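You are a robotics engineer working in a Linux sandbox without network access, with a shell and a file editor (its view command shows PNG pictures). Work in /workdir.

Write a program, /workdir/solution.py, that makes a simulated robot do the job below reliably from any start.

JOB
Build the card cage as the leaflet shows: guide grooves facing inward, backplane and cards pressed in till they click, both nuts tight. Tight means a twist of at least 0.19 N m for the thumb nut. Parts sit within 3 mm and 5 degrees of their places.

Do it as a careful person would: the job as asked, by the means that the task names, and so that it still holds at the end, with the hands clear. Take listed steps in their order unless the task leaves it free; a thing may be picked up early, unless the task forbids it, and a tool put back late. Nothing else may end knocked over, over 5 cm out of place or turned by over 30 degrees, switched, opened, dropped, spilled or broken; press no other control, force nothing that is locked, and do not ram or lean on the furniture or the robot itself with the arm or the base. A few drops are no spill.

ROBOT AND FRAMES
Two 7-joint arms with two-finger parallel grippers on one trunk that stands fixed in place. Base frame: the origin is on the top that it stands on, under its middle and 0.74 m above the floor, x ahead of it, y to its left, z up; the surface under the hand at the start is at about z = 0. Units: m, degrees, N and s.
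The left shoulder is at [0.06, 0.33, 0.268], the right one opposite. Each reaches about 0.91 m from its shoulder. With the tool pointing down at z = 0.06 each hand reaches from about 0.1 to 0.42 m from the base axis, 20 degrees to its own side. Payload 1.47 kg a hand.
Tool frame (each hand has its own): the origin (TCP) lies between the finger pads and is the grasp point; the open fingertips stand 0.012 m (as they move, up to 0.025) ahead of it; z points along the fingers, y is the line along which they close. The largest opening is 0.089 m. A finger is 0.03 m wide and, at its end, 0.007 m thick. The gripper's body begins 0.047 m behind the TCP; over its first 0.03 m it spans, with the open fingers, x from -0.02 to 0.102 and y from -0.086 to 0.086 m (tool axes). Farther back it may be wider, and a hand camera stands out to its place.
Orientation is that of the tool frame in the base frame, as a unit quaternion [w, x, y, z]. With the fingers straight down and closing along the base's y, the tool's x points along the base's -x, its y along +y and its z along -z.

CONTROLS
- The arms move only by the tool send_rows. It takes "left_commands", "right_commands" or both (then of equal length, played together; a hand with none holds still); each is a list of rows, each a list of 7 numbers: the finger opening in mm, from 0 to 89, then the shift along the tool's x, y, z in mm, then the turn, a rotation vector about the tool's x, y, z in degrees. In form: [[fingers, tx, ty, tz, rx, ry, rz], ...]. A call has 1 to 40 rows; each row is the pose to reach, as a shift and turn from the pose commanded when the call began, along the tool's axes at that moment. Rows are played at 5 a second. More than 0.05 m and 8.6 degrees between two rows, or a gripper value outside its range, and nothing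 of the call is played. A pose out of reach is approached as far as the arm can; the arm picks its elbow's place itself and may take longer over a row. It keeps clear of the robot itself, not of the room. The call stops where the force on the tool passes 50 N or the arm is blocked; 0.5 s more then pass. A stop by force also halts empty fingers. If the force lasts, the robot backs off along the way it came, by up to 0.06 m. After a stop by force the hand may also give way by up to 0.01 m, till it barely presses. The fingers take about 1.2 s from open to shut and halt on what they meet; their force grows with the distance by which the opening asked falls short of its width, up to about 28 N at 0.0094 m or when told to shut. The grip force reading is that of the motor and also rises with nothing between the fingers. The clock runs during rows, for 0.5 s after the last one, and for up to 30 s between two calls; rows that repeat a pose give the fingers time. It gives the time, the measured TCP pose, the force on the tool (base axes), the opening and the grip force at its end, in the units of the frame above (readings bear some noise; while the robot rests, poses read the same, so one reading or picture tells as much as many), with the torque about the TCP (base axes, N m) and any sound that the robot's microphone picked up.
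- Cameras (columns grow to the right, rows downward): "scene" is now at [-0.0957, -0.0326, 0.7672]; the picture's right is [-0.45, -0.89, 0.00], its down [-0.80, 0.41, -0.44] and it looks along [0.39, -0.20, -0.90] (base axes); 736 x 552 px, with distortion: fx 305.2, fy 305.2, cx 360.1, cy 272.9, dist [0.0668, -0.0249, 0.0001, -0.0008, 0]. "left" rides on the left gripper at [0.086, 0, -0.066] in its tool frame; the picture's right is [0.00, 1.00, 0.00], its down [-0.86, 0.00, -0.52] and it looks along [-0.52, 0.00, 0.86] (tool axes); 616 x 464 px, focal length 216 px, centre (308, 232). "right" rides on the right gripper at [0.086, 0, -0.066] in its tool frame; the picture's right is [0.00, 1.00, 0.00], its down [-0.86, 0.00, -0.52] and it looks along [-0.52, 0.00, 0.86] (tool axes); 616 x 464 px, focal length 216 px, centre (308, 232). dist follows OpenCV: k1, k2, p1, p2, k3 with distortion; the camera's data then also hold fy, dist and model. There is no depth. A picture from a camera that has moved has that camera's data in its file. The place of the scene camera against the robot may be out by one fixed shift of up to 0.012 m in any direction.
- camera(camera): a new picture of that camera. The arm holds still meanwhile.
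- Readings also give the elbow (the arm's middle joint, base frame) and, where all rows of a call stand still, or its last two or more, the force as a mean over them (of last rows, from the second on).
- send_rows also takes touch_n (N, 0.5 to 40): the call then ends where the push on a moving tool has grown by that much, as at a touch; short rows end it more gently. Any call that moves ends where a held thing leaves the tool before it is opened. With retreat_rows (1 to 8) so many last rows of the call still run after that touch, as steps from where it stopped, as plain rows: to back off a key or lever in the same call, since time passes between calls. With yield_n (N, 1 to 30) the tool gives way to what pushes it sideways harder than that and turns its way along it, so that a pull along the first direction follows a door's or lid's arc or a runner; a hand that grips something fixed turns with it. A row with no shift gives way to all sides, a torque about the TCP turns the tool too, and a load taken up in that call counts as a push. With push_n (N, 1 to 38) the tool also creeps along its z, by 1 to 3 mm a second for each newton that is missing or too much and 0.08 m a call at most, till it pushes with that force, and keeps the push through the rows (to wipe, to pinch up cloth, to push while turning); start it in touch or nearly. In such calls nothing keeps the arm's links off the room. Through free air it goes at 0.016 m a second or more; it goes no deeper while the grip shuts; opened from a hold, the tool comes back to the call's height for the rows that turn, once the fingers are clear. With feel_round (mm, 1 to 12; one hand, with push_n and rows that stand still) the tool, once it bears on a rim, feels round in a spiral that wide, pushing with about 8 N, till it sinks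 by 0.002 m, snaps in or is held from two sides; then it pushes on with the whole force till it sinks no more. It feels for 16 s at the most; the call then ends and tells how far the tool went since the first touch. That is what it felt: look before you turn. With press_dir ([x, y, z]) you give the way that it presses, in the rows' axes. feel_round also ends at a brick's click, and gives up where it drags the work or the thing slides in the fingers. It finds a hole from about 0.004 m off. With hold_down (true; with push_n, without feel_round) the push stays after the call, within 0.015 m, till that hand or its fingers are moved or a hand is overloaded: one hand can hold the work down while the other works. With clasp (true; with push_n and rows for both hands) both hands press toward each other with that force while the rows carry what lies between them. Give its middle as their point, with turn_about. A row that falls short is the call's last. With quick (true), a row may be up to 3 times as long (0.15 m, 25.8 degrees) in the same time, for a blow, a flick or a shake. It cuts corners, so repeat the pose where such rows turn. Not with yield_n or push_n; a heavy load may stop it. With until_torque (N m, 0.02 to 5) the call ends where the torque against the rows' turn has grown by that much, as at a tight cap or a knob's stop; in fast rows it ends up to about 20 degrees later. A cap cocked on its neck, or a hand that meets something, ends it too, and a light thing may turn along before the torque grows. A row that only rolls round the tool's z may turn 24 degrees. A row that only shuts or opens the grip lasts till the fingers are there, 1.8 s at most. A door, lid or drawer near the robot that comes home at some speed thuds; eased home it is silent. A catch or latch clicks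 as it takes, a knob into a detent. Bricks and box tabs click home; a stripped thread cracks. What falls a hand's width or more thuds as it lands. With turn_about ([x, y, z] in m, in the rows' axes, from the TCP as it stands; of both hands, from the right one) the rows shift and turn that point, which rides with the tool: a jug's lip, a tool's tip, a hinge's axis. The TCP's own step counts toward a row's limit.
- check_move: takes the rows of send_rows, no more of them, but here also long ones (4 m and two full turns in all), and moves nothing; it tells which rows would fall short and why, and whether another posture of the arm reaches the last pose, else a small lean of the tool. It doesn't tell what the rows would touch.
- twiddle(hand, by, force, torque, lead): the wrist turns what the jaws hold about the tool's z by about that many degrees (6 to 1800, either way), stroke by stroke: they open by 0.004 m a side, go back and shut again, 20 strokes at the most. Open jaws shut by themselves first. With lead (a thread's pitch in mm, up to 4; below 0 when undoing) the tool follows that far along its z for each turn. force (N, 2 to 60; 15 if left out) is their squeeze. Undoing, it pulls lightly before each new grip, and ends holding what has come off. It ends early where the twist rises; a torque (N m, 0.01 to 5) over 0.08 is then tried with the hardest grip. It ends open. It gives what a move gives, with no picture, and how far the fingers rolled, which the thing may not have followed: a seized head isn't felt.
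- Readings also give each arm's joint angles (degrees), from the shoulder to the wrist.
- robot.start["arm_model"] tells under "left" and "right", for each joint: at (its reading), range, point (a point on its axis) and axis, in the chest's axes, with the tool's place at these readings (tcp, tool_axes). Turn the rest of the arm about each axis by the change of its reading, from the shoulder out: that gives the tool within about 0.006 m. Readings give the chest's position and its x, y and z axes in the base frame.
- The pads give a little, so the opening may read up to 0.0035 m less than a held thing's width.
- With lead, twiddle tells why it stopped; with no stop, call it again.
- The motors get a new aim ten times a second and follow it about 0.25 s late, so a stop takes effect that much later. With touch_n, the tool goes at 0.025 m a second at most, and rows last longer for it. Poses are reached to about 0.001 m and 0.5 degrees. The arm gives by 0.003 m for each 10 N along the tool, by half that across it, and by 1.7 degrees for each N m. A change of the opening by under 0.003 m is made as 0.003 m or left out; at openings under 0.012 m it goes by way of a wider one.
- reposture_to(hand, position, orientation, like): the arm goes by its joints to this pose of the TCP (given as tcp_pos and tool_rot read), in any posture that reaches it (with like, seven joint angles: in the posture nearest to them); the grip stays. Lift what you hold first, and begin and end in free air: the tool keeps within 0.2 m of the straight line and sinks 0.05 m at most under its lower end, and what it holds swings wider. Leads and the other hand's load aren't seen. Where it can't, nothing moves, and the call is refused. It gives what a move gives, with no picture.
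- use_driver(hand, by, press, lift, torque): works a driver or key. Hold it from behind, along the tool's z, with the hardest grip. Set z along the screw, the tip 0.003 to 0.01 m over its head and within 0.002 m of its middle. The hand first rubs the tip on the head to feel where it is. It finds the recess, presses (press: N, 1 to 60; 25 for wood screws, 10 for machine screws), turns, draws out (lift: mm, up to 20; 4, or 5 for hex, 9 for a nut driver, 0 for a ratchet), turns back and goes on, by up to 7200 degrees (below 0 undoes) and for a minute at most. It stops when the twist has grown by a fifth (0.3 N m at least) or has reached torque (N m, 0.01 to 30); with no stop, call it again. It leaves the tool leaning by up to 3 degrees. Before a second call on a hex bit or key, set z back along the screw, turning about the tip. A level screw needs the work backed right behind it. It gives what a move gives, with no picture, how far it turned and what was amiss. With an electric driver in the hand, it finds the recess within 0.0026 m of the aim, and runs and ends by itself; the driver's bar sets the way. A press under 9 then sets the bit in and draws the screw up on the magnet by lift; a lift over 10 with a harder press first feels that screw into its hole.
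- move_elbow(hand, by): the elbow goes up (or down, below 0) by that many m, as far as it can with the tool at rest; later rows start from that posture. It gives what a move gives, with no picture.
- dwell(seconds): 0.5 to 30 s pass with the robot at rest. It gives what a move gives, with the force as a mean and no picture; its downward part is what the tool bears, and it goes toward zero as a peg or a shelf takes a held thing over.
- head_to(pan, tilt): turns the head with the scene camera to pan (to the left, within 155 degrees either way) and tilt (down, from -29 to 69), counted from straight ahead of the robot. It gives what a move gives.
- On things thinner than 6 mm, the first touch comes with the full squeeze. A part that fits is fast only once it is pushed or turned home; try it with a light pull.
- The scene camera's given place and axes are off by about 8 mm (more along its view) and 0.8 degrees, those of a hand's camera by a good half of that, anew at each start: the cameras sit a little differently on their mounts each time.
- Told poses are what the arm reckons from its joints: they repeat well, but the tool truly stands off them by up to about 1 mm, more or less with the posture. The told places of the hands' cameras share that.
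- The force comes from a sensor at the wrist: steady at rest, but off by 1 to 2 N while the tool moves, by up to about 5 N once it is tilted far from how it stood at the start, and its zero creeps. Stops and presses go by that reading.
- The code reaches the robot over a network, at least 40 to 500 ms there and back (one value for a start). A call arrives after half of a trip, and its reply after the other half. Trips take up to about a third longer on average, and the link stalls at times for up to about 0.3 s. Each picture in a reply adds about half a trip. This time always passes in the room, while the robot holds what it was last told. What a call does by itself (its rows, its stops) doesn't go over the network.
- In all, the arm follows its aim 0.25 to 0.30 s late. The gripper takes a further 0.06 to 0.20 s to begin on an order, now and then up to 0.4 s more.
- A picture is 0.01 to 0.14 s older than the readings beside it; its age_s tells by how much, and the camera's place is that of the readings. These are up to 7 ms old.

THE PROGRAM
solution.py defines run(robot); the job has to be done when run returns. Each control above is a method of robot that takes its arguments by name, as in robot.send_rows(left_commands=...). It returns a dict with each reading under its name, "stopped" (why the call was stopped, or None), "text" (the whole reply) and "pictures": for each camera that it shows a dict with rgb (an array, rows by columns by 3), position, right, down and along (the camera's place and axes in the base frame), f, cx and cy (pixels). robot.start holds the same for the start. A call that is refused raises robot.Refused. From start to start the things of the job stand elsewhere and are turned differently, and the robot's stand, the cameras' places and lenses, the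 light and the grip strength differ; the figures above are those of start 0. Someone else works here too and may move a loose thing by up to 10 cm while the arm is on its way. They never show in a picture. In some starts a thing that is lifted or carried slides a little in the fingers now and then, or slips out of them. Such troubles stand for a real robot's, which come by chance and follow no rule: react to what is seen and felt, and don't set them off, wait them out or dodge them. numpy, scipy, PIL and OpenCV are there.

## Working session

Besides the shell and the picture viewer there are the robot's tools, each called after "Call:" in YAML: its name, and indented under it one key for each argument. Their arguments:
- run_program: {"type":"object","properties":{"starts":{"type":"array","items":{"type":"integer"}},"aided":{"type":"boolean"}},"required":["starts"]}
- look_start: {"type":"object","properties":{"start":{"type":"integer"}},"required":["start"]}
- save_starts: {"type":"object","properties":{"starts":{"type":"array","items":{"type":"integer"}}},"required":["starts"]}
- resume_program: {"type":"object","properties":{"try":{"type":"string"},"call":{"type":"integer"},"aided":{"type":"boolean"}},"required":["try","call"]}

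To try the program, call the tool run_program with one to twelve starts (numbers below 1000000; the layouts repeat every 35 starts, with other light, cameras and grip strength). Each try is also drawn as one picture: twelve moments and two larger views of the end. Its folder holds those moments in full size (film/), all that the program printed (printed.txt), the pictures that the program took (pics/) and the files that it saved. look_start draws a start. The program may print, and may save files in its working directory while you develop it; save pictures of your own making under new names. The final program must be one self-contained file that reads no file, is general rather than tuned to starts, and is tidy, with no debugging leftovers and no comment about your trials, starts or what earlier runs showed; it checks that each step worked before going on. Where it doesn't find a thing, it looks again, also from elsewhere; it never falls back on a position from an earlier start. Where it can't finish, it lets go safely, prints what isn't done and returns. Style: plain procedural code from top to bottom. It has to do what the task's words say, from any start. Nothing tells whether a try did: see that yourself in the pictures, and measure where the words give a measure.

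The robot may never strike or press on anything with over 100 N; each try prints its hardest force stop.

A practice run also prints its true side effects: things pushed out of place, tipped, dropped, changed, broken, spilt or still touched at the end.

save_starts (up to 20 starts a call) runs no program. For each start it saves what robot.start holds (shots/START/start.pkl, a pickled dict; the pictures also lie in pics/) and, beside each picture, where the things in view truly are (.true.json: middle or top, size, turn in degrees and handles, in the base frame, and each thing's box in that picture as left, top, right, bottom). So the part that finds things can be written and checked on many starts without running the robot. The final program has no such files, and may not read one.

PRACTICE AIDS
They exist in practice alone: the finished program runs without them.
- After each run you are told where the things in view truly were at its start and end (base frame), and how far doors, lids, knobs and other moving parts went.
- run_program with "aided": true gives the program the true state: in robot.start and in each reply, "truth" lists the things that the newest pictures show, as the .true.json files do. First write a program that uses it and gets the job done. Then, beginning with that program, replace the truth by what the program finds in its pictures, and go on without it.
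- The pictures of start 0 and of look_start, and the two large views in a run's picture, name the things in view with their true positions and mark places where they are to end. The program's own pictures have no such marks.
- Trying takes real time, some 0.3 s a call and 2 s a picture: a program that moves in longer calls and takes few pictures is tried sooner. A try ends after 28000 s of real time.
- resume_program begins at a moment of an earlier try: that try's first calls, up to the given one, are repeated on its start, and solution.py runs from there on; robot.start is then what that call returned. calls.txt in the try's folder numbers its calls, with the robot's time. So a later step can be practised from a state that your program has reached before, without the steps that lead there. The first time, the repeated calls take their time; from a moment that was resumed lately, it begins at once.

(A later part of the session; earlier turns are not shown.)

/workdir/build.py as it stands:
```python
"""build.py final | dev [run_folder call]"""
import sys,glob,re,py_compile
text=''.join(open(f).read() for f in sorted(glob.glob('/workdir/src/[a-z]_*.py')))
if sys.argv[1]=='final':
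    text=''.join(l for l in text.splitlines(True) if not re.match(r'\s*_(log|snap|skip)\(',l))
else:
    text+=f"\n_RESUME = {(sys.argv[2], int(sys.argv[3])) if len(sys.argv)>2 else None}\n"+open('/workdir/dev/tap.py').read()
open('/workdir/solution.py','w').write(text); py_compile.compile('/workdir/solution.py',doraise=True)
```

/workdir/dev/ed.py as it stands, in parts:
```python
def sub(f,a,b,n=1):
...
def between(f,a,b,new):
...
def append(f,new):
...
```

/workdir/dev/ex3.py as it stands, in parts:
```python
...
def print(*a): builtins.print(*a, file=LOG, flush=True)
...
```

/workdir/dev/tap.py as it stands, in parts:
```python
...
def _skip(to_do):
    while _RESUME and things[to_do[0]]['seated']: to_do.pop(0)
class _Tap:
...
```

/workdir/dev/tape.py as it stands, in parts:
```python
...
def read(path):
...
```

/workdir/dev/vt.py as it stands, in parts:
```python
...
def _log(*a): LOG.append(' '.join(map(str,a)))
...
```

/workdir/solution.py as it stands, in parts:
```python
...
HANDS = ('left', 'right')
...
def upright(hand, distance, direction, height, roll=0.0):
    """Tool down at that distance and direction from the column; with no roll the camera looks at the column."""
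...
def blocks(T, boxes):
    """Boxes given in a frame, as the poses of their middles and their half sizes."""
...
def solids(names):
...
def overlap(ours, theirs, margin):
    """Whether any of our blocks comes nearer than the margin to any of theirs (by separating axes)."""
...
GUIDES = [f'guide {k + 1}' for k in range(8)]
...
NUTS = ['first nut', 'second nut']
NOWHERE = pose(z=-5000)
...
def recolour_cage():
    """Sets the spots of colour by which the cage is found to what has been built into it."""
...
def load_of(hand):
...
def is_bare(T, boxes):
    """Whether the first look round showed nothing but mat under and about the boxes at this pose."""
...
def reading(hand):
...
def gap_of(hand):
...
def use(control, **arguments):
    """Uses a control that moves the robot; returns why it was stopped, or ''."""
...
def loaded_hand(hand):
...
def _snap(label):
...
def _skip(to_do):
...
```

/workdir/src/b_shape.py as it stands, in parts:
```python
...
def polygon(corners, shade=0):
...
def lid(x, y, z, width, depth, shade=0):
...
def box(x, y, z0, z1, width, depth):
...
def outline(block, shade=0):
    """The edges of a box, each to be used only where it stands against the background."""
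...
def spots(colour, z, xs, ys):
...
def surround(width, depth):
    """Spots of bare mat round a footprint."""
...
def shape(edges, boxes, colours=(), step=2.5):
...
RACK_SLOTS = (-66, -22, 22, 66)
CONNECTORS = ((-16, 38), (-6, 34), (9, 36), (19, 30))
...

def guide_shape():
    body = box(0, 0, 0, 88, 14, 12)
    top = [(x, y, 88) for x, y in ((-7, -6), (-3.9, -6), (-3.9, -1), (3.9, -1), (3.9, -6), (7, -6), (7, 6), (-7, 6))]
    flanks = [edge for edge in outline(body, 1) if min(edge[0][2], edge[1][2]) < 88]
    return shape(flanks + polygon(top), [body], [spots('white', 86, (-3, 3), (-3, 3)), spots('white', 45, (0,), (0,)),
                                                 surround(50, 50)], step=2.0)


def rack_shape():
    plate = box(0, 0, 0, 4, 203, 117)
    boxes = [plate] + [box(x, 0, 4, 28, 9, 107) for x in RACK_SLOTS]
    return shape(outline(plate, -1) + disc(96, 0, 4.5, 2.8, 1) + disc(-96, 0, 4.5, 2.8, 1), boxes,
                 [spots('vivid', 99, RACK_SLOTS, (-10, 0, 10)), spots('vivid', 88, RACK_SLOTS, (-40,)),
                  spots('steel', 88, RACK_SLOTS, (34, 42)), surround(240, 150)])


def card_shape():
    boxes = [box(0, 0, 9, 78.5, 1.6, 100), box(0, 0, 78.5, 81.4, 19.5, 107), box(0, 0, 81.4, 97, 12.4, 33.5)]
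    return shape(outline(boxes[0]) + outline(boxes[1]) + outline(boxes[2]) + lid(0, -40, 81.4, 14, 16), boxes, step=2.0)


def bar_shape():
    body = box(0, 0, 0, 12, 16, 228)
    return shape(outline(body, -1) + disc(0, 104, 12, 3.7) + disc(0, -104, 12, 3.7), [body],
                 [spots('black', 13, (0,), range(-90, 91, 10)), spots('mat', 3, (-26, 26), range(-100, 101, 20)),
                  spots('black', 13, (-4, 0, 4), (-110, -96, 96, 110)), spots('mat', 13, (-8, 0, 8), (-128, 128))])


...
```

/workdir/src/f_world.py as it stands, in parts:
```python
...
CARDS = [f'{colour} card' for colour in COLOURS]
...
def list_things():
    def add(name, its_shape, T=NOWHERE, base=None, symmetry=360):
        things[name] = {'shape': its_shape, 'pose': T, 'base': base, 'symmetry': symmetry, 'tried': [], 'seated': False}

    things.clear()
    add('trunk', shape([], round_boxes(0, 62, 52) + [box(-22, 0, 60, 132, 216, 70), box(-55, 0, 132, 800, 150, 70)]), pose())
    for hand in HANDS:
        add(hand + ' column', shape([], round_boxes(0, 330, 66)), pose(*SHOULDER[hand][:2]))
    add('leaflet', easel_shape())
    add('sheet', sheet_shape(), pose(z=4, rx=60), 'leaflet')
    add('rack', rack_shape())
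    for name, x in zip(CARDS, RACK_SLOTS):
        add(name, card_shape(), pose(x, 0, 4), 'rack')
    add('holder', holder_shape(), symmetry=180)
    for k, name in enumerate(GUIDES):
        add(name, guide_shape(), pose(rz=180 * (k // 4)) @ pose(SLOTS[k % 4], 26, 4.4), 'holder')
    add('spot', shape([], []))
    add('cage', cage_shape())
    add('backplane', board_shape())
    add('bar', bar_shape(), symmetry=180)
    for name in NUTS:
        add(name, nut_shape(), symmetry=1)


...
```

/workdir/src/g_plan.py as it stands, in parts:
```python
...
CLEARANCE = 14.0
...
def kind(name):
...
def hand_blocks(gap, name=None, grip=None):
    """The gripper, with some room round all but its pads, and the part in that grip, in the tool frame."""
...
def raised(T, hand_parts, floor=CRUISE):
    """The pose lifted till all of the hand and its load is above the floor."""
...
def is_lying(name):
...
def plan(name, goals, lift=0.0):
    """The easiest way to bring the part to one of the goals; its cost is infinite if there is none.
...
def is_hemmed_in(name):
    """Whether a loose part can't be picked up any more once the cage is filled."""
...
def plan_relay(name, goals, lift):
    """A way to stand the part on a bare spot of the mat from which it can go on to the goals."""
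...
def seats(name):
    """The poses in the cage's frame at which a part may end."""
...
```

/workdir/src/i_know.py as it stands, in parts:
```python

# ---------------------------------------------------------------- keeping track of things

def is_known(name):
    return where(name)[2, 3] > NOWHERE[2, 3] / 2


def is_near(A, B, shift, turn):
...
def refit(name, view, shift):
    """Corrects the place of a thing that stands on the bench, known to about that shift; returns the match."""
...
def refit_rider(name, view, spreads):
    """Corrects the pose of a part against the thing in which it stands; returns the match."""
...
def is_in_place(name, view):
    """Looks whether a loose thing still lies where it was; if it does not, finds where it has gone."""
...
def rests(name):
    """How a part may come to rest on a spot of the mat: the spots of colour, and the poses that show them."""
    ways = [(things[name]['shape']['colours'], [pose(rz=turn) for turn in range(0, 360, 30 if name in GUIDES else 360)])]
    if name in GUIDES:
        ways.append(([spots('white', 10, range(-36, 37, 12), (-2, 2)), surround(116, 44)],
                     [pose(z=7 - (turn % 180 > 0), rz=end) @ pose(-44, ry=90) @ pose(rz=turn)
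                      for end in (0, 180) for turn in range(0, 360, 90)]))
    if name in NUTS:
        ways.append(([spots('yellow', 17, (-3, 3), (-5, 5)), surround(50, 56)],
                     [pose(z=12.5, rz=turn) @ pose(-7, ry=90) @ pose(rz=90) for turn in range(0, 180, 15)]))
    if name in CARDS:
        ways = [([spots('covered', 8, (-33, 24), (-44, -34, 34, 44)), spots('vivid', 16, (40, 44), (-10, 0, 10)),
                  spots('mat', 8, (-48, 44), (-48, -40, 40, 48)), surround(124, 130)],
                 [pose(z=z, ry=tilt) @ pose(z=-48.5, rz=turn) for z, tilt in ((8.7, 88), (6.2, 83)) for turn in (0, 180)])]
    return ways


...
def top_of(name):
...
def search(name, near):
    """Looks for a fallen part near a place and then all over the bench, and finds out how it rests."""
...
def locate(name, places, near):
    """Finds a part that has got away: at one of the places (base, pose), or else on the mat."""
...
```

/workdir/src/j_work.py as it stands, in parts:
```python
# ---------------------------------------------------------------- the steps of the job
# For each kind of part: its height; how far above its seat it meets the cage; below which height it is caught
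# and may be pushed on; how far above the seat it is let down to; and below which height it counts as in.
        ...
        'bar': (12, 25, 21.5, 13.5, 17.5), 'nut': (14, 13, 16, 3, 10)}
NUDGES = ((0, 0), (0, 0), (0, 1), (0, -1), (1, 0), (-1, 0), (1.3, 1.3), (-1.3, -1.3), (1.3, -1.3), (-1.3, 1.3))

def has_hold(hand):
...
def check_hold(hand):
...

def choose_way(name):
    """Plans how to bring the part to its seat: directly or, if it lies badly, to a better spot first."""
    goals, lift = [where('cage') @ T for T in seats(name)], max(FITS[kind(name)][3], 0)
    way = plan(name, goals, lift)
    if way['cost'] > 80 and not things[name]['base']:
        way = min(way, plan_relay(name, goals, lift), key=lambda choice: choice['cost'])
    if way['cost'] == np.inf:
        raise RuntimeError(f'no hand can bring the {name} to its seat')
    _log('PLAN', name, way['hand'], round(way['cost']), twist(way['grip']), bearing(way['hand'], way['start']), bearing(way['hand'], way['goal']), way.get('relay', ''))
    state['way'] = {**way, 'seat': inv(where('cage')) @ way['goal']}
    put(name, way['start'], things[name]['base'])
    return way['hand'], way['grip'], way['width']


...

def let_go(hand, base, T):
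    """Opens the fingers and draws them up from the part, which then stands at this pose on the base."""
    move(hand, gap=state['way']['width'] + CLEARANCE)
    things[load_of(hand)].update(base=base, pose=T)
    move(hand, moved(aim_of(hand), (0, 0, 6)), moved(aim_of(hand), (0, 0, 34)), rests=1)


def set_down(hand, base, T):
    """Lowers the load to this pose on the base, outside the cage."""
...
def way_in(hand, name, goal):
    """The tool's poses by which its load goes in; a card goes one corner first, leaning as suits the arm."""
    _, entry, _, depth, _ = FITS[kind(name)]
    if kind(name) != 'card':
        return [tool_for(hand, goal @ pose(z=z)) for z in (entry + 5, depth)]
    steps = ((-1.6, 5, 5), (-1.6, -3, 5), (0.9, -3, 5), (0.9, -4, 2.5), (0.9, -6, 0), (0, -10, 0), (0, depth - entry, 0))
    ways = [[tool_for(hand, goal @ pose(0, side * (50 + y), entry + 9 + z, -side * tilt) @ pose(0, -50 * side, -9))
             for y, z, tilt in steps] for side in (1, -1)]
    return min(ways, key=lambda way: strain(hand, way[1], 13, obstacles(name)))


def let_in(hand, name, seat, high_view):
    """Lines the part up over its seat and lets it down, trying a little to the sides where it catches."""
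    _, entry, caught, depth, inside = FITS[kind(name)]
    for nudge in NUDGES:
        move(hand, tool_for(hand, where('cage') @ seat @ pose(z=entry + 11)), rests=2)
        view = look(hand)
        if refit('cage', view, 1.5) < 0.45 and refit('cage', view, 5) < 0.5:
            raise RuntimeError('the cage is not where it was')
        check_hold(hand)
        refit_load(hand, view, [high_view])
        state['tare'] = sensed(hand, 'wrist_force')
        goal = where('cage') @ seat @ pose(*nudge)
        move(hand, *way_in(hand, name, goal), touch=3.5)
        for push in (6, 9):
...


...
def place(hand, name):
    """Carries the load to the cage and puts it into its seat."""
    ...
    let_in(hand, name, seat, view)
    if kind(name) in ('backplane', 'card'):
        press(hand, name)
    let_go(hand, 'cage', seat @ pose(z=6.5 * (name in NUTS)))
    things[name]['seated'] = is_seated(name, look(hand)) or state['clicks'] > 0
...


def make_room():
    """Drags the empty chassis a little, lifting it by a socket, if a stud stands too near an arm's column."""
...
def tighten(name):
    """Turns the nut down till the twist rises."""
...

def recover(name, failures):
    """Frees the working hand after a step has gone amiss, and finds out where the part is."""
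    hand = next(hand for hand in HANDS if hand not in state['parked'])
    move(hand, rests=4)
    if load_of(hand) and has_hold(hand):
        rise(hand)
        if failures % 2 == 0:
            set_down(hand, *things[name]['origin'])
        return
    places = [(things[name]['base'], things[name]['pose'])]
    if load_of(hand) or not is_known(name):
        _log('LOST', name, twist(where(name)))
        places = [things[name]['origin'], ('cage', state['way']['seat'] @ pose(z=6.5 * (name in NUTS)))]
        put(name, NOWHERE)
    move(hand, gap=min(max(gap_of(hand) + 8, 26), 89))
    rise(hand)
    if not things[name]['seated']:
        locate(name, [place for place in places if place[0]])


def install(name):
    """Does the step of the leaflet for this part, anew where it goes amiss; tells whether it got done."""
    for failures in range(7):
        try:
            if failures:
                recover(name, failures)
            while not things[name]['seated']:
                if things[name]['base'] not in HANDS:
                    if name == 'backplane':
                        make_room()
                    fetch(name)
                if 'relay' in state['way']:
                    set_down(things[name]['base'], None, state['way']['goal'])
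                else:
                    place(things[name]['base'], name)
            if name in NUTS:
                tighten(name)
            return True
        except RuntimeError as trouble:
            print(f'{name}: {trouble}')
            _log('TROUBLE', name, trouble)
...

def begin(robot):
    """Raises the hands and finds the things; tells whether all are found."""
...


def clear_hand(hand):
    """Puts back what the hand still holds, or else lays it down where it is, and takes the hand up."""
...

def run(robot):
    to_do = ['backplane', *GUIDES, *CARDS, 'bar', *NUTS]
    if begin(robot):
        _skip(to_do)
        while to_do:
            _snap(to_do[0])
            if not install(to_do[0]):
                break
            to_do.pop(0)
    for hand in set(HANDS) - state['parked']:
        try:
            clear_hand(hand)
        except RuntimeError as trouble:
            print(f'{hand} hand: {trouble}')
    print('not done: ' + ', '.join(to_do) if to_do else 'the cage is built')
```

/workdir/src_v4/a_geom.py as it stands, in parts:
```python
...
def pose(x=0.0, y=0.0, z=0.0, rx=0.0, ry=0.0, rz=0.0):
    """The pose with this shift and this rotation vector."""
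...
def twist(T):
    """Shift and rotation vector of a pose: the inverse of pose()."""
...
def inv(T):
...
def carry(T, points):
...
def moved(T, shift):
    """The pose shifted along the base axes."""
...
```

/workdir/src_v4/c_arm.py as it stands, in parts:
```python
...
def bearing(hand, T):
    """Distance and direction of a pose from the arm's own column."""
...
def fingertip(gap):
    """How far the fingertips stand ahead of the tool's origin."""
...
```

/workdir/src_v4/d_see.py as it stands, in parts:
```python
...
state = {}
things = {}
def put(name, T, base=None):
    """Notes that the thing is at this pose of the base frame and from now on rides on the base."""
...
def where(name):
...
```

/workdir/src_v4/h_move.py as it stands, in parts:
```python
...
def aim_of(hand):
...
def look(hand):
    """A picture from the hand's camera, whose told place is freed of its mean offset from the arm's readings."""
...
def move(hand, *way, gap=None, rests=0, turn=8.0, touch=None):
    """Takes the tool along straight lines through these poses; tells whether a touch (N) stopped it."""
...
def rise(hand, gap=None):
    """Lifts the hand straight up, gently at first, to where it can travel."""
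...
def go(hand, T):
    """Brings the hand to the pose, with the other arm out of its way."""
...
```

```bash
cd /workdir && cp -r src src_v5pre && python3 - <<'E'
import sys; sys.path.insert(0,'dev')
from ed import *
# shapes
between('b_shape.py','def guide_shape','def rack_shape','''def guide_shape():
    """Its groove faces -y and flares at the top."""
    body = box(0, 0, 0, 88, 14, 12)
    top = [(x, y, 88) for x, y in ((-7, -6), (-3.9, -6), (-3.9, -1), (3.9, -1), (3.9, -6), (7, -6), (7, 6), (-7, 6))]
    flanks = [edge for edge in outline(body, 1) if min(edge[0][2], edge[1][2]) < 88]
    return shape(flanks + polygon(top), [body], [spots('white', 86, (-3, 3), (-3, 3)), spots('white', 45, (0,), (0,)),
                                                 surround(50, 50)], step=2.0)


''')
between('b_shape.py','def card_shape','def bar_shape','''def card_shape(y, length):
    boxes = [box(0, 0, 9, 78.5, 1.6, 100), box(0, 0, 78.5, 81.4, 19.5, 107), box(0, 0, 81.4, 97, 12.4, 33.5)]
    tab = [edge for edge in outline(box(0, y, 0, 9, 1.6, length - 5.6)) if min(edge[0][2], edge[1][2]) < 9]
    return shape(outline(boxes[0]) + outline(boxes[1]) + outline(boxes[2]) + lid(0, -40, 81.4, 14, 16) + tab, boxes, step=2.0)


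''')
sub('f_world.py','''    for name, x in zip(CARDS, RACK_SLOTS):
        add(name, card_shape(), pose(x, 0, 4), 'rack')''','''    for name, x, connector in zip(CARDS, RACK_SLOTS, CONNECTORS):
        add(name, card_shape(*connector), pose(x, 0, 4), 'rack')''')
sub('f_world.py',"""'symmetry': symmetry, 'tried': [], 'seated': False}""","""'origin': (base, T), 'symmetry': symmetry,
                        'tried': [], 'seated': False}""")
sub('i_know.py',"""[pose(z=z, ry=tilt) @ pose(z=-48.5, rz=turn) for z, tilt in ((8.7, 88), (6.2, 83)) for turn in (0, 180)])]""",
"""[pose(z=z, ry=tilt) @ pose(z=-48.5, rz=turn) for z, tilt, turn in ((8.7, 88, 0), (6.2, 83, 180))])]""")
# j_work
between('j_work.py','# For each kind of part: its height','NUDGES =','''# For each kind of part: how far above its seat it meets the cage; below which height it is caught and may be
# pushed on; how far above the seat it is let down to; and below which height it counts as in.

FITS = {'backplane': (14.5, 10, -1, 4), 'guide': (19.5, 20, -2.5, 8), 'card': (67, 63.5, -1, 9),
        'bar': (25, 21.5, 13.5, 17.5), 'nut': (13, 16, 3, 10)}
''')
between('j_work.py','def choose_way','def let_go','''def choose_way(name, aside):
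    """Plans how to bring the part to its seat or, if it lies badly or is to go aside, to a better spot first."""
    goals, lift = [where('cage') @ T for T in seats(name)], max(FITS[kind(name)][2], 0)
    may_stop = things[name]['base'] in (None, 'spot') and name not in CARDS
    way = {'cost': np.inf} if may_stop and (aside or is_lying(name)) else plan(name, goals, lift)
    if may_stop and way['cost'] > 80:
        way = min(way, plan_relay(name, goals, lift), key=lambda choice: choice['cost'])
    if way['cost'] == np.inf:
        raise RuntimeError(f'no hand can bring the {name} to its seat')
    _log('PLAN', name, way['hand'], round(way['cost']), twist(way['grip']), bearing(way['hand'], way['start']), bearing(way['hand'], way['goal']), way.get('relay', ''))
    state['way'] = {**way, 'seat': inv(where('cage')) @ way['goal']}
    put(name, way['start'], things[name]['base'])
    return way['hand'], way['grip'], way['width']


def fetch(name, aside):
    """Comes down on the part from above, grips it and lifts it."""
    base = things[name]['base']
    for _ in range(4):
        hand, grip, width = choose_way(name, aside)
        go(hand, raised(where(name) @ grip, hand_blocks(width + CLEARANCE)))
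        if base or is_in_place(name, look(hand)):
            break
    things[name]['tried'].append((hand, state['way']['number']))
    hover = top_of(name) + 12 - carry(where(name) @ grip, [(x, 0, fingertip(width)) for x in (-15, 15)])[:, 2].min()
    move(hand, raised(where(name) @ grip, hand_blocks(width + CLEARANCE)), gap=width + CLEARANCE)
    move(hand, moved(where(name) @ grip, (0, 0, hover)), rests=1)
    view = look(hand)
    if refit(base or name, view, 3) < SURE or (base and refit_rider(name, view, (0.5, 0.5, 0.3, 0.3, 0.3, 0.5)) < SURE):
        raise RuntimeError(f'the {name} is not where it was')
    T = where(name) @ grip
    if move(hand, moved(T, (0, 0, hover - 4)), T, rests=1, touch=5):
        if where(hand)[2, 3] > T[2, 3] + 2:
            raise RuntimeError(f'the fingers met something at the {name}')
        move(hand, moved(aim_of(hand), (0, 0, 1.2)))
    x, _, z, _, tip, _ = twist(inv(where(hand)) @ T)
    move(hand, gap=0)
    check_hold(hand)
    gripped = pose(x, 0, z, 0, tip, 0) @ inv(grip)
    things[name].update(base=hand, pose=gripped, gripped=gripped, origin=(base, things[name]['pose']))
    rise(hand)
    check_hold(hand)


''')
sub('j_work.py','_, entry, _, depth, _ = FITS','entry, _, depth, _ = FITS')
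sub('j_work.py','_, entry, caught, depth, inside = FITS','entry, caught, depth, inside = FITS')
E
grep -n "0\.5\b\|0\.55\|0\.45\|0\.4\b\|0\.33" src/[e-j]*.py | cut -c1-200
```

```text
src/e_find.py:6:PAINT = {'mat': ((-0.6, -0.14, -0.08), (0.35, 0.15, 0.08)), 'black': ((-4, -0.1, -0.2), (-0.55, 0.8, 0.12)),
src/e_find.py:8:         'red': ((-1.0, 0.9, -1.5), (0.5, 4, -0.2)), 'green': ((-0.9, -0.3, 0.25), (0.4, 0.6, 1.5)),
src/e_find.py:9:         'blue': ((-0.8, -2.5, -0.4), (0.5, -0.25, 0.1)), 'yellow': ((-0.7, 0.85, 0.08), (0.7, 4, 1.2))}
src/e_find.py:79:        if match > 0.55 and not overlap(blocks(T, core), (frames, halves), -1):
src/e_find.py:93:def find(name, views, middle=(300, 0), reach=(560, 920), least=0.5):
src/f_world.py:55:    for shift, turn in [(1, 0.4)] * 4 if names else [(6, 0), (3, 0), (1, 0)]:
src/g_plan.py:70:    for share in (0, 1, 0.25, 0.5, 0.75):
src/g_plan.py:84:    return things[name]['base'] == 'spot' and where(name)[2, 2] < 0.5
src/g_plan.py:103:    width = next(width for *_, heading, width, _ in HOLDS[kind(name)] if abs((T @ pose(rz=heading))[2, 1]) < 0.5)
src/g_plan.py:112:    if T[2, 2] < 0.5:
src/g_plan.py:150:    return state['mat'][j, i].min() > 0.45
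src/i_know.py:84:    match = fit([(name, view)], {name: (shift, shift, 0.8, 0, 0, 0.4 * shift)}, search=shift > 2)
src/i_know.py:86:    if match < 0.5:
src/i_know.py:102:    return np.mean([(weight * np.exp(-0.5 * (offset / 1.2) ** 2)).max(1) for weight, offset, _, _ in traces], 0)
src/i_know.py:143:    if match < 0.55 or name == 'bar':
src/i_know.py:144:        if not find(name, [view], T[:2, 3], (130, 130), least=max(match, 0.5)) and match < 0.5:
src/i_know.py:195:    hand, views = max(HANDS, key=lambda side: len(poses[side]) - 0.5 * (side in state['parked'])), []
src/i_know.py:214:                finds += [(colour_match + match, where('spot'), things[name]['pose'], poses)] * (match > 0.4)
src/i_know.py:219:            if fit_rest(name, look_closely(name) or views[-3:], T, poses) > 0.55:
src/i_know.py:239:        if match > 0.5:
src/j_work.py:54:    if refit(base or name, view, 3) < SURE or (base and refit_rider(name, view, (0.5, 0.5, 0.3, 0.3, 0.3, 0.5)) < SURE):
src/j_work.py:106:        if refit('cage', view, 1.5) < 0.45 and refit('cage', view, 5) < 0.5:
src/j_work.py:146:    return match > 0.33 and is_near(T, found, 3.5, 4)
src/j_work.py:183:        if refit('cage', look(hand), 3) > 0.5:
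src/j_work.py:216:    if refit('cage', look(hand), 3) < 0.5:
```

```bash
cd /workdir && python3 - <<'E'
import glob,re,collections,numpy as np
M=collections.defaultdict(list)
for f in glob.glob('runs/02[23]_start*/log.txt'):
    for l in open(f):
        m=re.match(r'\s+(refit|rider) (.+?) ([01]\.\d+) \[',l)
        if m: M[(m[1],re.sub(r' \d|first |second |red |green |blue |yellow ','',m[2]))].append(float(m[3]))
for k,v in sorted(M.items()): v=np.sort(v); print(k,len(v),v[:14],np.percentile(v,[5,50]))
E
```

```text
('refit', 'backplane') 58 [0.05 0.05 0.21 0.77 0.81 0.83 0.83 0.84 0.84 0.84 0.84 0.84 0.85 0.85] [0.686 0.885]
('refit', 'bar') 46 [0.77 0.83 0.87 0.89 0.89 0.9  0.91 0.93 0.93 0.93 0.93 0.94 0.94 0.94] [0.875 0.96 ]
('refit', 'cage') 1361 [0.48 0.48 0.49 0.5  0.51 0.51 0.51 0.52 0.52 0.52 0.52 0.52 0.53 0.53] [0.6  0.73]
('refit', 'holder') 214 [0.69 0.7  0.7  0.7  0.73 0.74 0.77 0.78 0.78 0.78 0.79 0.79 0.79 0.79] [0.79 0.91]
('refit', 'nut') 90 [0.1  0.88 0.9  0.9  0.9  0.91 0.91 0.91 0.91 0.91 0.91 0.93 0.94 0.94] [0.9045 0.97  ]
('refit', 'rack') 92 [0.65 0.69 0.7  0.7  0.71 0.71 0.71 0.71 0.71 0.72 0.72 0.73 0.73 0.73] [0.71 0.78]
('rider', 'backplane') 24 [0.64 0.67 0.68 0.68 0.7  0.7  0.7  0.71 0.72 0.73 0.74 0.74 0.75 0.75] [0.6715 0.745 ]
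('rider', 'bar') 27 [0.09 0.3  0.42 0.51 0.59 0.63 0.64 0.64 0.64 0.64 0.65 0.67 0.68 0.69] [0.336 0.69 ]
('rider', 'card') 184 [0.5  0.57 0.57 0.58 0.61 0.61 0.62 0.62 0.63 0.63 0.64 0.64 0.65 0.66] [0.6315 0.78  ]
('rider', 'guide') 387 [0.25 0.28 0.33 0.35 0.36 0.37 0.42 0.47 0.55 0.57 0.57 0.58 0.62 0.62] [0.673 0.9  ]
('rider', 'nut') 86 [0.76 0.78 0.78 0.8  0.81 0.82 0.84 0.84 0.85 0.85 0.85 0.85 0.86 0.86] [0.8125 0.91  ]
```

```bash
cd /workdir && python3 - <<'E'
import sys; sys.path.insert(0,'dev')
from ed import *
sub('i_know.py','''keeping track of things

def is_known''','''keeping track of things

SURE = 0.4  # the share of matched edges from which a thing counts as seen


def is_known''')
sub('i_know.py','''    if match < 0.5:
        put(name, T)''','''    if match < SURE:
        put(name, T)''')
sub('i_know.py','least=max(match, 0.5)) and match < 0.5:','least=max(match, 0.5)) and match < SURE:')
sub('j_work.py',"if refit('cage', view, 1.5) < 0.45 and refit('cage', view, 5) < 0.5:","if refit('cage', view, 1.5) < 0.45 and refit('cage', view, 5) < SURE:")
sub('j_work.py',"if refit('cage', look(hand), 3) > 0.5:","if refit('cage', look(hand), 3) > SURE:")
sub('j_work.py',"if refit('cage', look(hand), 3) < 0.5:","if refit('cage', look(hand), 3) < SURE:")
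sub('j_work.py',"""    let_go(hand, 'cage', seat @ pose(z=6.5 * (name in NUTS)))""","""    let_go(hand, 'cage', seat @ pose(z=THREAD * (name in NUTS)))""")
sub('j_work.py',"NUDGES =","THREAD = 6.5\nNUDGES =")
between('j_work.py','def recover','def begin','''def recover(name, failures):
    """Frees the working hand after a step has gone amiss, and finds out where the part is."""
    hand = next(hand for hand in HANDS if hand not in state['parked'])
    move(hand, rests=4)
    if load_of(hand) and has_hold(hand):
        rise(hand)
        if failures % 2 == 0:
            set_down(hand, *things[name]['origin'])
        return
    near, seat = where(name if is_known(name) else 'cage'), seats(name)[0] @ pose(z=THREAD * (name in NUTS))
    places = [(things[name]['base'], things[name]['pose'])]
    if load_of(hand) or not is_known(name):
        _log('LOST', name, twist(where(name)))
        places = [things[name]['origin'], ('cage', seat)]
        put(name, NOWHERE)
    move(hand, gap=min(max(gap_of(hand) + 8, 26), 89))
    rise(hand)
    if not things[name]['seated']:
        locate(name, [place for place in places if place[0] not in (None, 'spot')], near)
        if kind(name) not in CLICKING and is_near(where('cage') @ seat, where(name), 3, 3):
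            things[name].update(base='cage', pose=seat, seated=True)
            recolour_cage()


def advance(name, aside=False):
    """Takes the part to its seat or to a better spot; a guide that is stood there is looked over again."""
    if things[name]['base'] not in HANDS:
        fetch(name, aside)
    if 'relay' not in state['way']:
        place(things[name]['base'], name)
        return
    set_down(things[name]['base'], None, state['way']['goal'])
    if name in GUIDES:
        search(name, where(name))
        if is_lying(name):
            raise RuntimeError(f'the {name} has fallen over')


def set_aside(name):
    while things[name]['base'] in HANDS or is_hemmed_in(name):
        advance(name, aside=True)


def install(name):
    """The leaflet's step for this part."""
    if name == 'backplane' and things[name]['base'] not in (*HANDS, 'cage'):
        make_room()
    while not things[name]['seated']:
        advance(name)
    if name in NUTS:
        tighten(name)


def attempt(step, name):
    """Does the step, anew where it goes amiss; tells whether it got done."""
    for failures in range(7):
        try:
            if failures:
                recover(name, failures)
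            step(name)
            return True
        except RuntimeError as trouble:
            print(f'{name}: {trouble}')
            _log('TROUBLE', name, trouble)
    return False


''')
sub('j_work.py',"if kind(name) in ('backplane', 'card'):","if kind(name) in CLICKING:")
sub('j_work.py',"THREAD = 6.5\n","CLICKING = ('backplane', 'card')\nTHREAD = 6.5  # how far above its seat a nut lies before it is turned\n")
between('j_work.py','def run(robot)','    for hand in set(HANDS)','''def run(robot):
    to_do = ['backplane', *GUIDES, *CARDS, 'bar', *NUTS]
    if begin(robot):
        _skip(to_do)
        while to_do:
            _snap(to_do[0])
            if to_do[0] == GUIDES[0]:
                for name in ('bar', *NUTS):
                    if is_hemmed_in(name) and plan_relay(name, [where('cage') @ T for T in seats(name)], 0)['cost'] < np.inf:
                        attempt(set_aside, name)
            if not attempt(install, to_do[0]):
                break
            to_do.pop(0)
''')
E
python3 build.py dev && sed -n '/^def run(robot)/,/^# ====/p' solution.py | head -40
```

```text
def run(robot):
    to_do = ['backplane', *GUIDES, *CARDS, 'bar', *NUTS]
    if begin(robot):
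        _skip(to_do)
        while to_do:
            _snap(to_do[0])
            if to_do[0] == GUIDES[0]:
                for name in ('bar', *NUTS):
                    if is_hemmed_in(name) and plan_relay(name, [where('cage') @ T for T in seats(name)], 0)['cost'] < np.inf:
                        attempt(set_aside, name)
            if not attempt(install, to_do[0]):
                break
            to_do.pop(0)
    for hand in set(HANDS) - state['parked']:
        try:
            clear_hand(hand)
        except RuntimeError as trouble:
            print(f'{hand} hand: {trouble}')
    print('not done: ' + ', '.join(to_do) if to_do else 'the cage is built')

_RESUME = None


# ================================================================ development tap (not part of the final program)
def run(robot):
    t = _time.process_time()
    if _RESUME: globals()['begin'] = _resumed
    try:
        _run(_Tap(robot))
    except Exception:
        _log(_tb.format_exc()); print(_tb.format_exc()[-300:])
    _log('cpu', _time.process_time() - t)
```

```bash
cd /workdir && python3 - <<'E'
import sys; sys.path.insert(0,'dev')
from ed import *
between('j_work.py','def set_aside','def install','''def set_aside(name):
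    """Moves a loose part from where the filled cage would hem it in, if there is a way."""
    goals = [where('cage') @ T for T in seats(name)]
    while things[name]['base'] in HANDS or (is_hemmed_in(name) and plan_relay(name, goals, 0)['cost'] < np.inf):
        advance(name, aside=True)


''')
between('j_work.py','def run(robot)',None,'''def run(robot):
    to_do = [(install, 'backplane'), *[(set_aside, name) for name in ('bar', *NUTS)],
             *[(install, name) for name in (*GUIDES, *CARDS, 'bar', *NUTS)]]
    if begin(robot):
        _skip(to_do)
        while to_do and attempt(*to_do[0]):
            to_do.pop(0)
    for hand in set(HANDS) - state['parked']:
        try:
            clear_hand(hand)
        except RuntimeError as trouble:
            print(f'{hand} hand: {trouble}')
    print('not done: ' + ', '.join(name for step, name in to_do if step is install) if to_do else 'the cage is built')
''')
sub('j_work.py','''tells whether it got done."""
''','''tells whether it got done."""
    _snap(name) if step is install else _log('==== aside', name)
''')
s=open('dev/tap.py').read()
s=s.replace("while _RESUME and things[to_do[0]]['seated']: to_do.pop(0)","while _RESUME and (things[to_do[0][1]]['seated'] or to_do[0][0] is set_aside and things[GUIDES[0]]['seated']): to_do.pop(0)")
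open('dev/tap.py','w').write(s)
E
cat dev/sum.py; cat > dev/exp_drop2.py <<'E'


# ---- experiment: the robot's hand is opened in transit, as a stand-in for a slip
_DROPS = {'guide 1': 25, 'guide 2': 10, 'guide 3': 20, 'red card': 15, 'first nut': 20, 'guide 6': 25, 'blue card': 25, 'bar': 10}
_place = place
def place(hand, name):
    if name not in _DROPS:
        return _place(hand, name)
    push = _DROPS.pop(name); rng = np.random.default_rng(len(_DROPS) + int(state['home'][0]))
    room = solids(n for n in things if n != name); big = box(0, 0, 0, 50, 90, 90)[None]
    stops = [pose(x, y) for x in range(100, 601, 20) for y in range(-620, 621, 20)]
    stops = [T for T in stops if is_bare(T, big) and not overlap(blocks(T, big), room, 30) and 270 < bearing(hand, T)[0] < 500 and abs(bearing(hand, T)[1]) < 85]
    if not stops:
        return _place(hand, name)
    T = stops[rng.integers(len(stops))]
    U = raised(upright(hand, *bearing(hand, T), 100), loaded_hand(hand))
    go(hand, U)
    a = rng.uniform(0, 6.28); d = np.array([np.cos(a), np.sin(a), 0]) * push
    rows = [[0.0 if k < 1 else state['way']['width'] + 20, *twist(inv(U) @ moved(U, d * (k + 1)) @ pose(rx=push / 12 * (k + 1), rz=push / 5 * (k + 1))).tolist()] for k in range(4)]
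    use('send_rows', **{hand + '_commands': rows}); state['aim'][hand] = reading(hand); state['gap'][hand] = rows[-1][0]
    _log('DROPPED', name, T[:2, 3])
    raise RuntimeError('dropped for the experiment')
E
python3 build.py dev && cat dev/exp_drop2.py >> solution.py && python3 -m py_compile solution.py
```

```text
import sys,glob,re
for d in sorted(glob.glob(f'/workdir/runs/{sys.argv[1]}_start*'),key=lambda d:int(d.split('start')[-1])):
    s=int(d.split('start')[-1]); L=open(d+'/log.txt').read().split('\n') if glob.glob(d+'/log.txt') else []
    P=[l for l in open(d+'/printed.txt').read().split('\n') if l]
    part='survey'; ev=[]; fmax=0; nud=0
    for l in L:
        if l.startswith('===='): part=l[5:].split(' at ')[0]
        if l.startswith('survey: missing') and "[]" not in l[:20]: ev.append(l[8:l.index('mounts')])
        if 'SLID' in l: ev.append(f'slid({part})')
        if l.startswith('SHIFT'): ev.append('shift')
        if 'REFUSED' in l: ev.append(f'refused({part})')
        if 'way round' in l and not l.endswith(' 0'): ev.append(f'clash{l.split()[-1]}({part})')
        if 'let in' in l and '(0.0, 0.0)' not in l: ev.append(f'nudge({part})')
        if l.startswith('PLAN') and l.strip().endswith('True'): ev.append(f'relay({part})')
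    print(s,f'L{s%35}',' '.join(ev),'||',' | '.join(p[:90] for p in P))
```

Call:
run_program:
  starts: [1,7,12,20]
  aided: true

```text
start 1: the program ran to its end; ended at 441 s after 228 calls; force stops 0; side effects: none; picture: runs/026_start1/film.png
truly, at the start (base frame, m): cage chassis middle [0.308, 0.248, 0.064], turned -6.0 degrees; card guide middle [0.349, 0.555, 0.048], turned 90.0 degrees; card guide middle [0.349, 0.515, 0.048], turned 90.0 degrees; card guide middle [0.349, 0.475, 0.048], turned 90.0 degrees; card guide middle [0.349, 0.435, 0.048], turned 90.0 degrees; card guide middle [0.401, 0.555, 0.048], turned -90.0 degrees; card guide middle [0.401, 0.515, 0.048], turned -90.0 degrees; card guide middle [0.401, 0.475, 0.048], turned -90.0 degrees; card guide middle [0.401, 0.435, 0.048], turned -90.0 degrees; hold-down bar middle [0.289, -0.246, 0.006], turned 179.0 degrees; backplane middle [0.17, 0.558, 0.008], turned -130.0 degrees; red card middle [0.345, -0.022, 0.053], turned -90.0 degrees; green card middle [0.345, 0.066, 0.053], turned -90.0 degrees; blue card middle [0.345, -0.066, 0.053], turned -90.0 degrees; yellow card middle [0.345, 0.022, 0.053], turned -90.0 degrees; thumb nut middle [0.111, 0.012, 0.007], turned 95.0 degrees
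truly, at the end (base frame, m): cage chassis middle [0.308, 0.248, 0.064], turned -6.0 degrees; card guide middle [0.349, 0.515, 0.048], turned 90.0 degrees; card guide middle [0.349, 0.475, 0.048], turned 90.0 degrees; card guide middle [0.292, -0.127, 0.006], turned 91.0 degrees; card guide middle [0.401, 0.555, 0.048], turned -90.0 degrees; card guide middle [0.401, 0.515, 0.048], turned -90.0 degrees; card guide middle [0.401, 0.475, 0.048], turned -90.0 degrees; card guide middle [0.401, 0.435, 0.048], turned -90.0 degrees; hold-down bar middle [0.289, -0.246, 0.006], turned 179.0 degrees; backplane middle [0.308, 0.248, 0.022], turned -6.0 degrees; red card middle [0.345, -0.022, 0.053], turned -90.0 degrees; green card middle [0.345, 0.066, 0.053], turned -90.0 degrees; blue card middle [0.345, -0.066, 0.053], turned -90.0 degrees; yellow card middle [0.345, 0.022, 0.053], turned -90.0 degrees; thumb nut middle [0.111, 0.012, 0.007], turned 95.0 degrees; thumb nut middle [0.178, 0.078, 0.007], turned -12.0 degrees
guide 1: dropped for the experiment
guide 1: no hand can bring the guide 1 to its seat
guide 1: no hand can bring the guide 1 to its seat
guide 1: no hand can bring the guide 1 to its seat
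guide 1: no hand can bring the guide 1 to its seat
guide 1: no hand can bring the guide 1 to its seat
guide 1: no hand can bring the guide 1 to its seat
not done: guide 1, guide 2, guide 3, guide 4, guide 5, guide 6, guide 7, guide 8, red card, green card, blue card, yellow card, bar, first nut, second nut

start 7: the program ran to its end; ended at 195 s after 105 calls; force stops 0; side effects: none; picture: runs/026_start7/film.png
truly, at the start (base frame, m): cage chassis middle [0.327, 0.171, 0.064], turned 4.0 degrees; card guide middle [0.349, 0.505, 0.048], turned 90.0 degrees; card guide middle [0.349, 0.465, 0.048], turned 90.0 degrees; card guide middle [0.349, 0.425, 0.048], turned 90.0 degrees; card guide middle [0.349, 0.385, 0.048], turned 90.0 degrees; card guide middle [0.401, 0.505, 0.048], turned -90.0 degrees; card guide middle [0.401, 0.465, 0.048], turned -90.0 degrees; card guide middle [0.401, 0.425, 0.048], turned -90.0 degrees; card guide middle [0.401, 0.385, 0.048], turned -90.0 degrees; hold-down bar middle [0.092, 0.096, 0.006], turned -84.0 degrees; backplane middle [0.22, 0.499, 0.008], turned 5.0 degrees; red card middle [0.345, -0.072, 0.053], turned -90.0 degrees; green card middle [0.345, 0.016, 0.053], turned -90.0 degrees; blue card middle [0.345, -0.116, 0.053], turned -90.0 degrees; yellow card middle [0.345, -0.028, 0.053], turned -90.0 degrees; thumb nut middle [0.264, -0.198, 0.007], turned -22.0 degrees
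truly, at the end (base frame, m): cage chassis middle [0.327, 0.171, 0.064], turned 4.0 degrees; card guide middle [0.349, 0.505, 0.048], turned 90.0 degrees; card guide middle [0.349, 0.465, 0.048], turned 90.0 degrees; card guide middle [0.349, 0.425, 0.048], turned 90.0 degrees; card guide middle [0.111, 0.602, 0.007], turned 58.0 degrees; card guide middle [0.401, 0.505, 0.048], turned -90.0 degrees; card guide middle [0.401, 0.465, 0.048], turned -90.0 degrees; card guide middle [0.401, 0.425, 0.048], turned -90.0 degrees; card guide middle [0.401, 0.385, 0.048], turned -90.0 degrees; hold-down bar middle [0.092, 0.096, 0.006], turned -84.0 degrees; backplane middle [0.327, 0.171, 0.022], turned 3.0 degrees; red card middle [0.345, -0.072, 0.053], turned -90.0 degrees; green card middle [0.345, 0.016, 0.053], turned -90.0 degrees; blue card middle [0.345, -0.116, 0.053], turned -90.0 degrees; yellow card middle [0.345, -0.028, 0.053], turned -90.0 degrees; thumb nut middle [0.264, -0.198, 0.007], turned -22.0 degrees
guide 1: dropped for the experiment
ror
    k = 'cage' if name == 'cage' else None if name in ('rack', 'holder') else kind(name)
                                                                              ~~~~^^^^^^
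  File "solution.py", line 696, in kind
    return next(word for word in name.split() if word in HOLDS)
StopIteration

start 12: the program ran to its end; ended at 215 s after 115 calls; force stops 0; side effects: none; picture: runs/026_start12/film.png
truly, at the start (base frame, m): cage chassis middle [0.266, -0.124, 0.064], turned -17.0 degrees; card guide middle [0.349, 0.155, 0.048], turned 90.0 degrees; card guide middle [0.349, 0.115, 0.048], turned 90.0 degrees; card guide middle [0.349, 0.075, 0.048], turned 90.0 degrees; card guide middle [0.349, 0.035, 0.048], turned 90.0 degrees; card guide middle [0.401, 0.155, 0.048], turned -90.0 degrees; card guide middle [0.401, 0.115, 0.048], turned -90.0 degrees; card guide middle [0.401, 0.075, 0.048], turned -90.0 degrees; card guide middle [0.401, 0.035, 0.048], turned -90.0 degrees; hold-down bar middle [0.55, -0.584, 0.006], turned 72.0 degrees; backplane middle [0.173, 0.103, 0.008], turned 119.0 degrees; red card middle [0.345, -0.422, 0.053], turned -90.0 degrees; green card middle [0.345, -0.334, 0.053], turned -90.0 degrees; blue card middle [0.345, -0.466, 0.053], turned -90.0 degrees; yellow card middle [0.345, -0.378, 0.053], turned -90.0 degrees; thumb nut middle [0.199, -0.318, 0.007], turned 41.0 degrees
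truly, at the end (base frame, m): cage chassis middle [0.266, -0.124, 0.064], turned -17.0 degrees; card guide middle [0.349, 0.155, 0.048], turned 90.0 degrees; card guide middle [0.349, 0.115, 0.048], turned 90.0 degrees; card guide middle [0.349, 0.075, 0.048], turned 90.0 degrees; card guide middle [0.294, 0.551, 0.007], turned -6.0 degrees; card guide middle [0.401, 0.155, 0.048], turned -90.0 degrees; card guide middle [0.401, 0.115, 0.048], turned -90.0 degrees; card guide middle [0.401, 0.075, 0.048], turned -90.0 degrees; card guide middle [0.401, 0.035, 0.048], turned -90.0 degrees; hold-down bar middle [0.55, -0.584, 0.006], turned 72.0 degrees; backplane middle [0.266, -0.124, 0.022], turned -17.0 degrees; red card middle [0.345, -0.422, 0.053], turned -90.0 degrees; green card middle [0.345, -0.334, 0.053], turned -90.0 degrees; blue card middle [0.345, -0.466, 0.053], turned -90.0 degrees; yellow card middle [0.345, -0.378, 0.053], turned -90.0 degrees; thumb nut middle [0.199, -0.318, 0.007], turned 41.0 degrees
guide 1: dropped for the experiment
ror
    k = 'cage' if name == 'cage' else None if name in ('rack', 'holder') else kind(name)
                                                                              ~~~~^^^^^^
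  File "solution.py", line 696, in kind
    return next(word for word in name.split() if word in HOLDS)
StopIteration

start 20: the program ran to its end; ended at 219 s after 120 calls; force stops 0; side effects: none; picture: runs/026_start20/film.png
truly, at the start (base frame, m): cage chassis middle [0.263, 0.06, 0.065], turned -91.0 degrees; card guide middle [0.349, 0.405, 0.048], turned 90.0 degrees; card guide middle [0.349, 0.365, 0.048], turned 90.0 degrees; card guide middle [0.349, 0.325, 0.048], turned 90.0 degrees; card guide middle [0.349, 0.285, 0.048], turned 90.0 degrees; card guide middle [0.401, 0.405, 0.048], turned -90.0 degrees; card guide middle [0.401, 0.365, 0.048], turned -90.0 degrees; card guide middle [0.401, 0.325, 0.048], turned -90.0 degrees; card guide middle [0.401, 0.285, 0.048], turned -90.0 degrees; hold-down bar middle [0.112, 0.143, 0.006], turned 60.0 degrees; backplane middle [0.385, 0.515, 0.008], turned 148.0 degrees; red card middle [0.345, -0.172, 0.053], turned -90.0 degrees; green card middle [0.345, -0.084, 0.053], turned -90.0 degrees; blue card middle [0.345, -0.216, 0.053], turned -90.0 degrees; yellow card middle [0.345, -0.128, 0.053], turned -90.0 degrees; thumb nut middle [0.241, -0.314, 0.007], turned -4.0 degrees
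truly, at the end (base frame, m): cage chassis middle [0.263, 0.06, 0.065], turned -91.0 degrees; card guide middle [0.349, 0.405, 0.048], turned 90.0 degrees; card guide middle [0.349, 0.365, 0.048], turned 90.0 degrees; card guide middle [0.349, 0.325, 0.048], turned 90.0 degrees; card guide middle [0.485, 0.463, 0.007], turned -12.0 degrees; card guide middle [0.401, 0.405, 0.048], turned -90.0 degrees; card guide middle [0.401, 0.365, 0.048], turned -90.0 degrees; card guide middle [0.401, 0.325, 0.048], turned -90.0 degrees; card guide middle [0.401, 0.285, 0.048], turned -90.0 degrees; hold-down bar middle [0.112, 0.143, 0.006], turned 60.0 degrees; backplane middle [0.263, 0.06, 0.022], turned -91.0 degrees; red card middle [0.345, -0.172, 0.053], turned -90.0 degrees; green card middle [0.345, -0.084, 0.053], turned -90.0 degrees; blue card middle [0.345, -0.216, 0.053], turned -90.0 degrees; yellow card middle [0.345, -0.128, 0.053], turned -90.0 degrees; thumb nut middle [0.37, 0.03, 0.007], turned -74.0 degrees
guide 1: dropped for the experiment
ror
    k = 'cage' if name == 'cage' else None if name in ('rack', 'holder') else kind(name)
                                                                              ~~~~^^^^^^
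  File "solution.py", line 696, in kind
    return next(word for word in name.split() if word in HOLDS)
StopIteration
```

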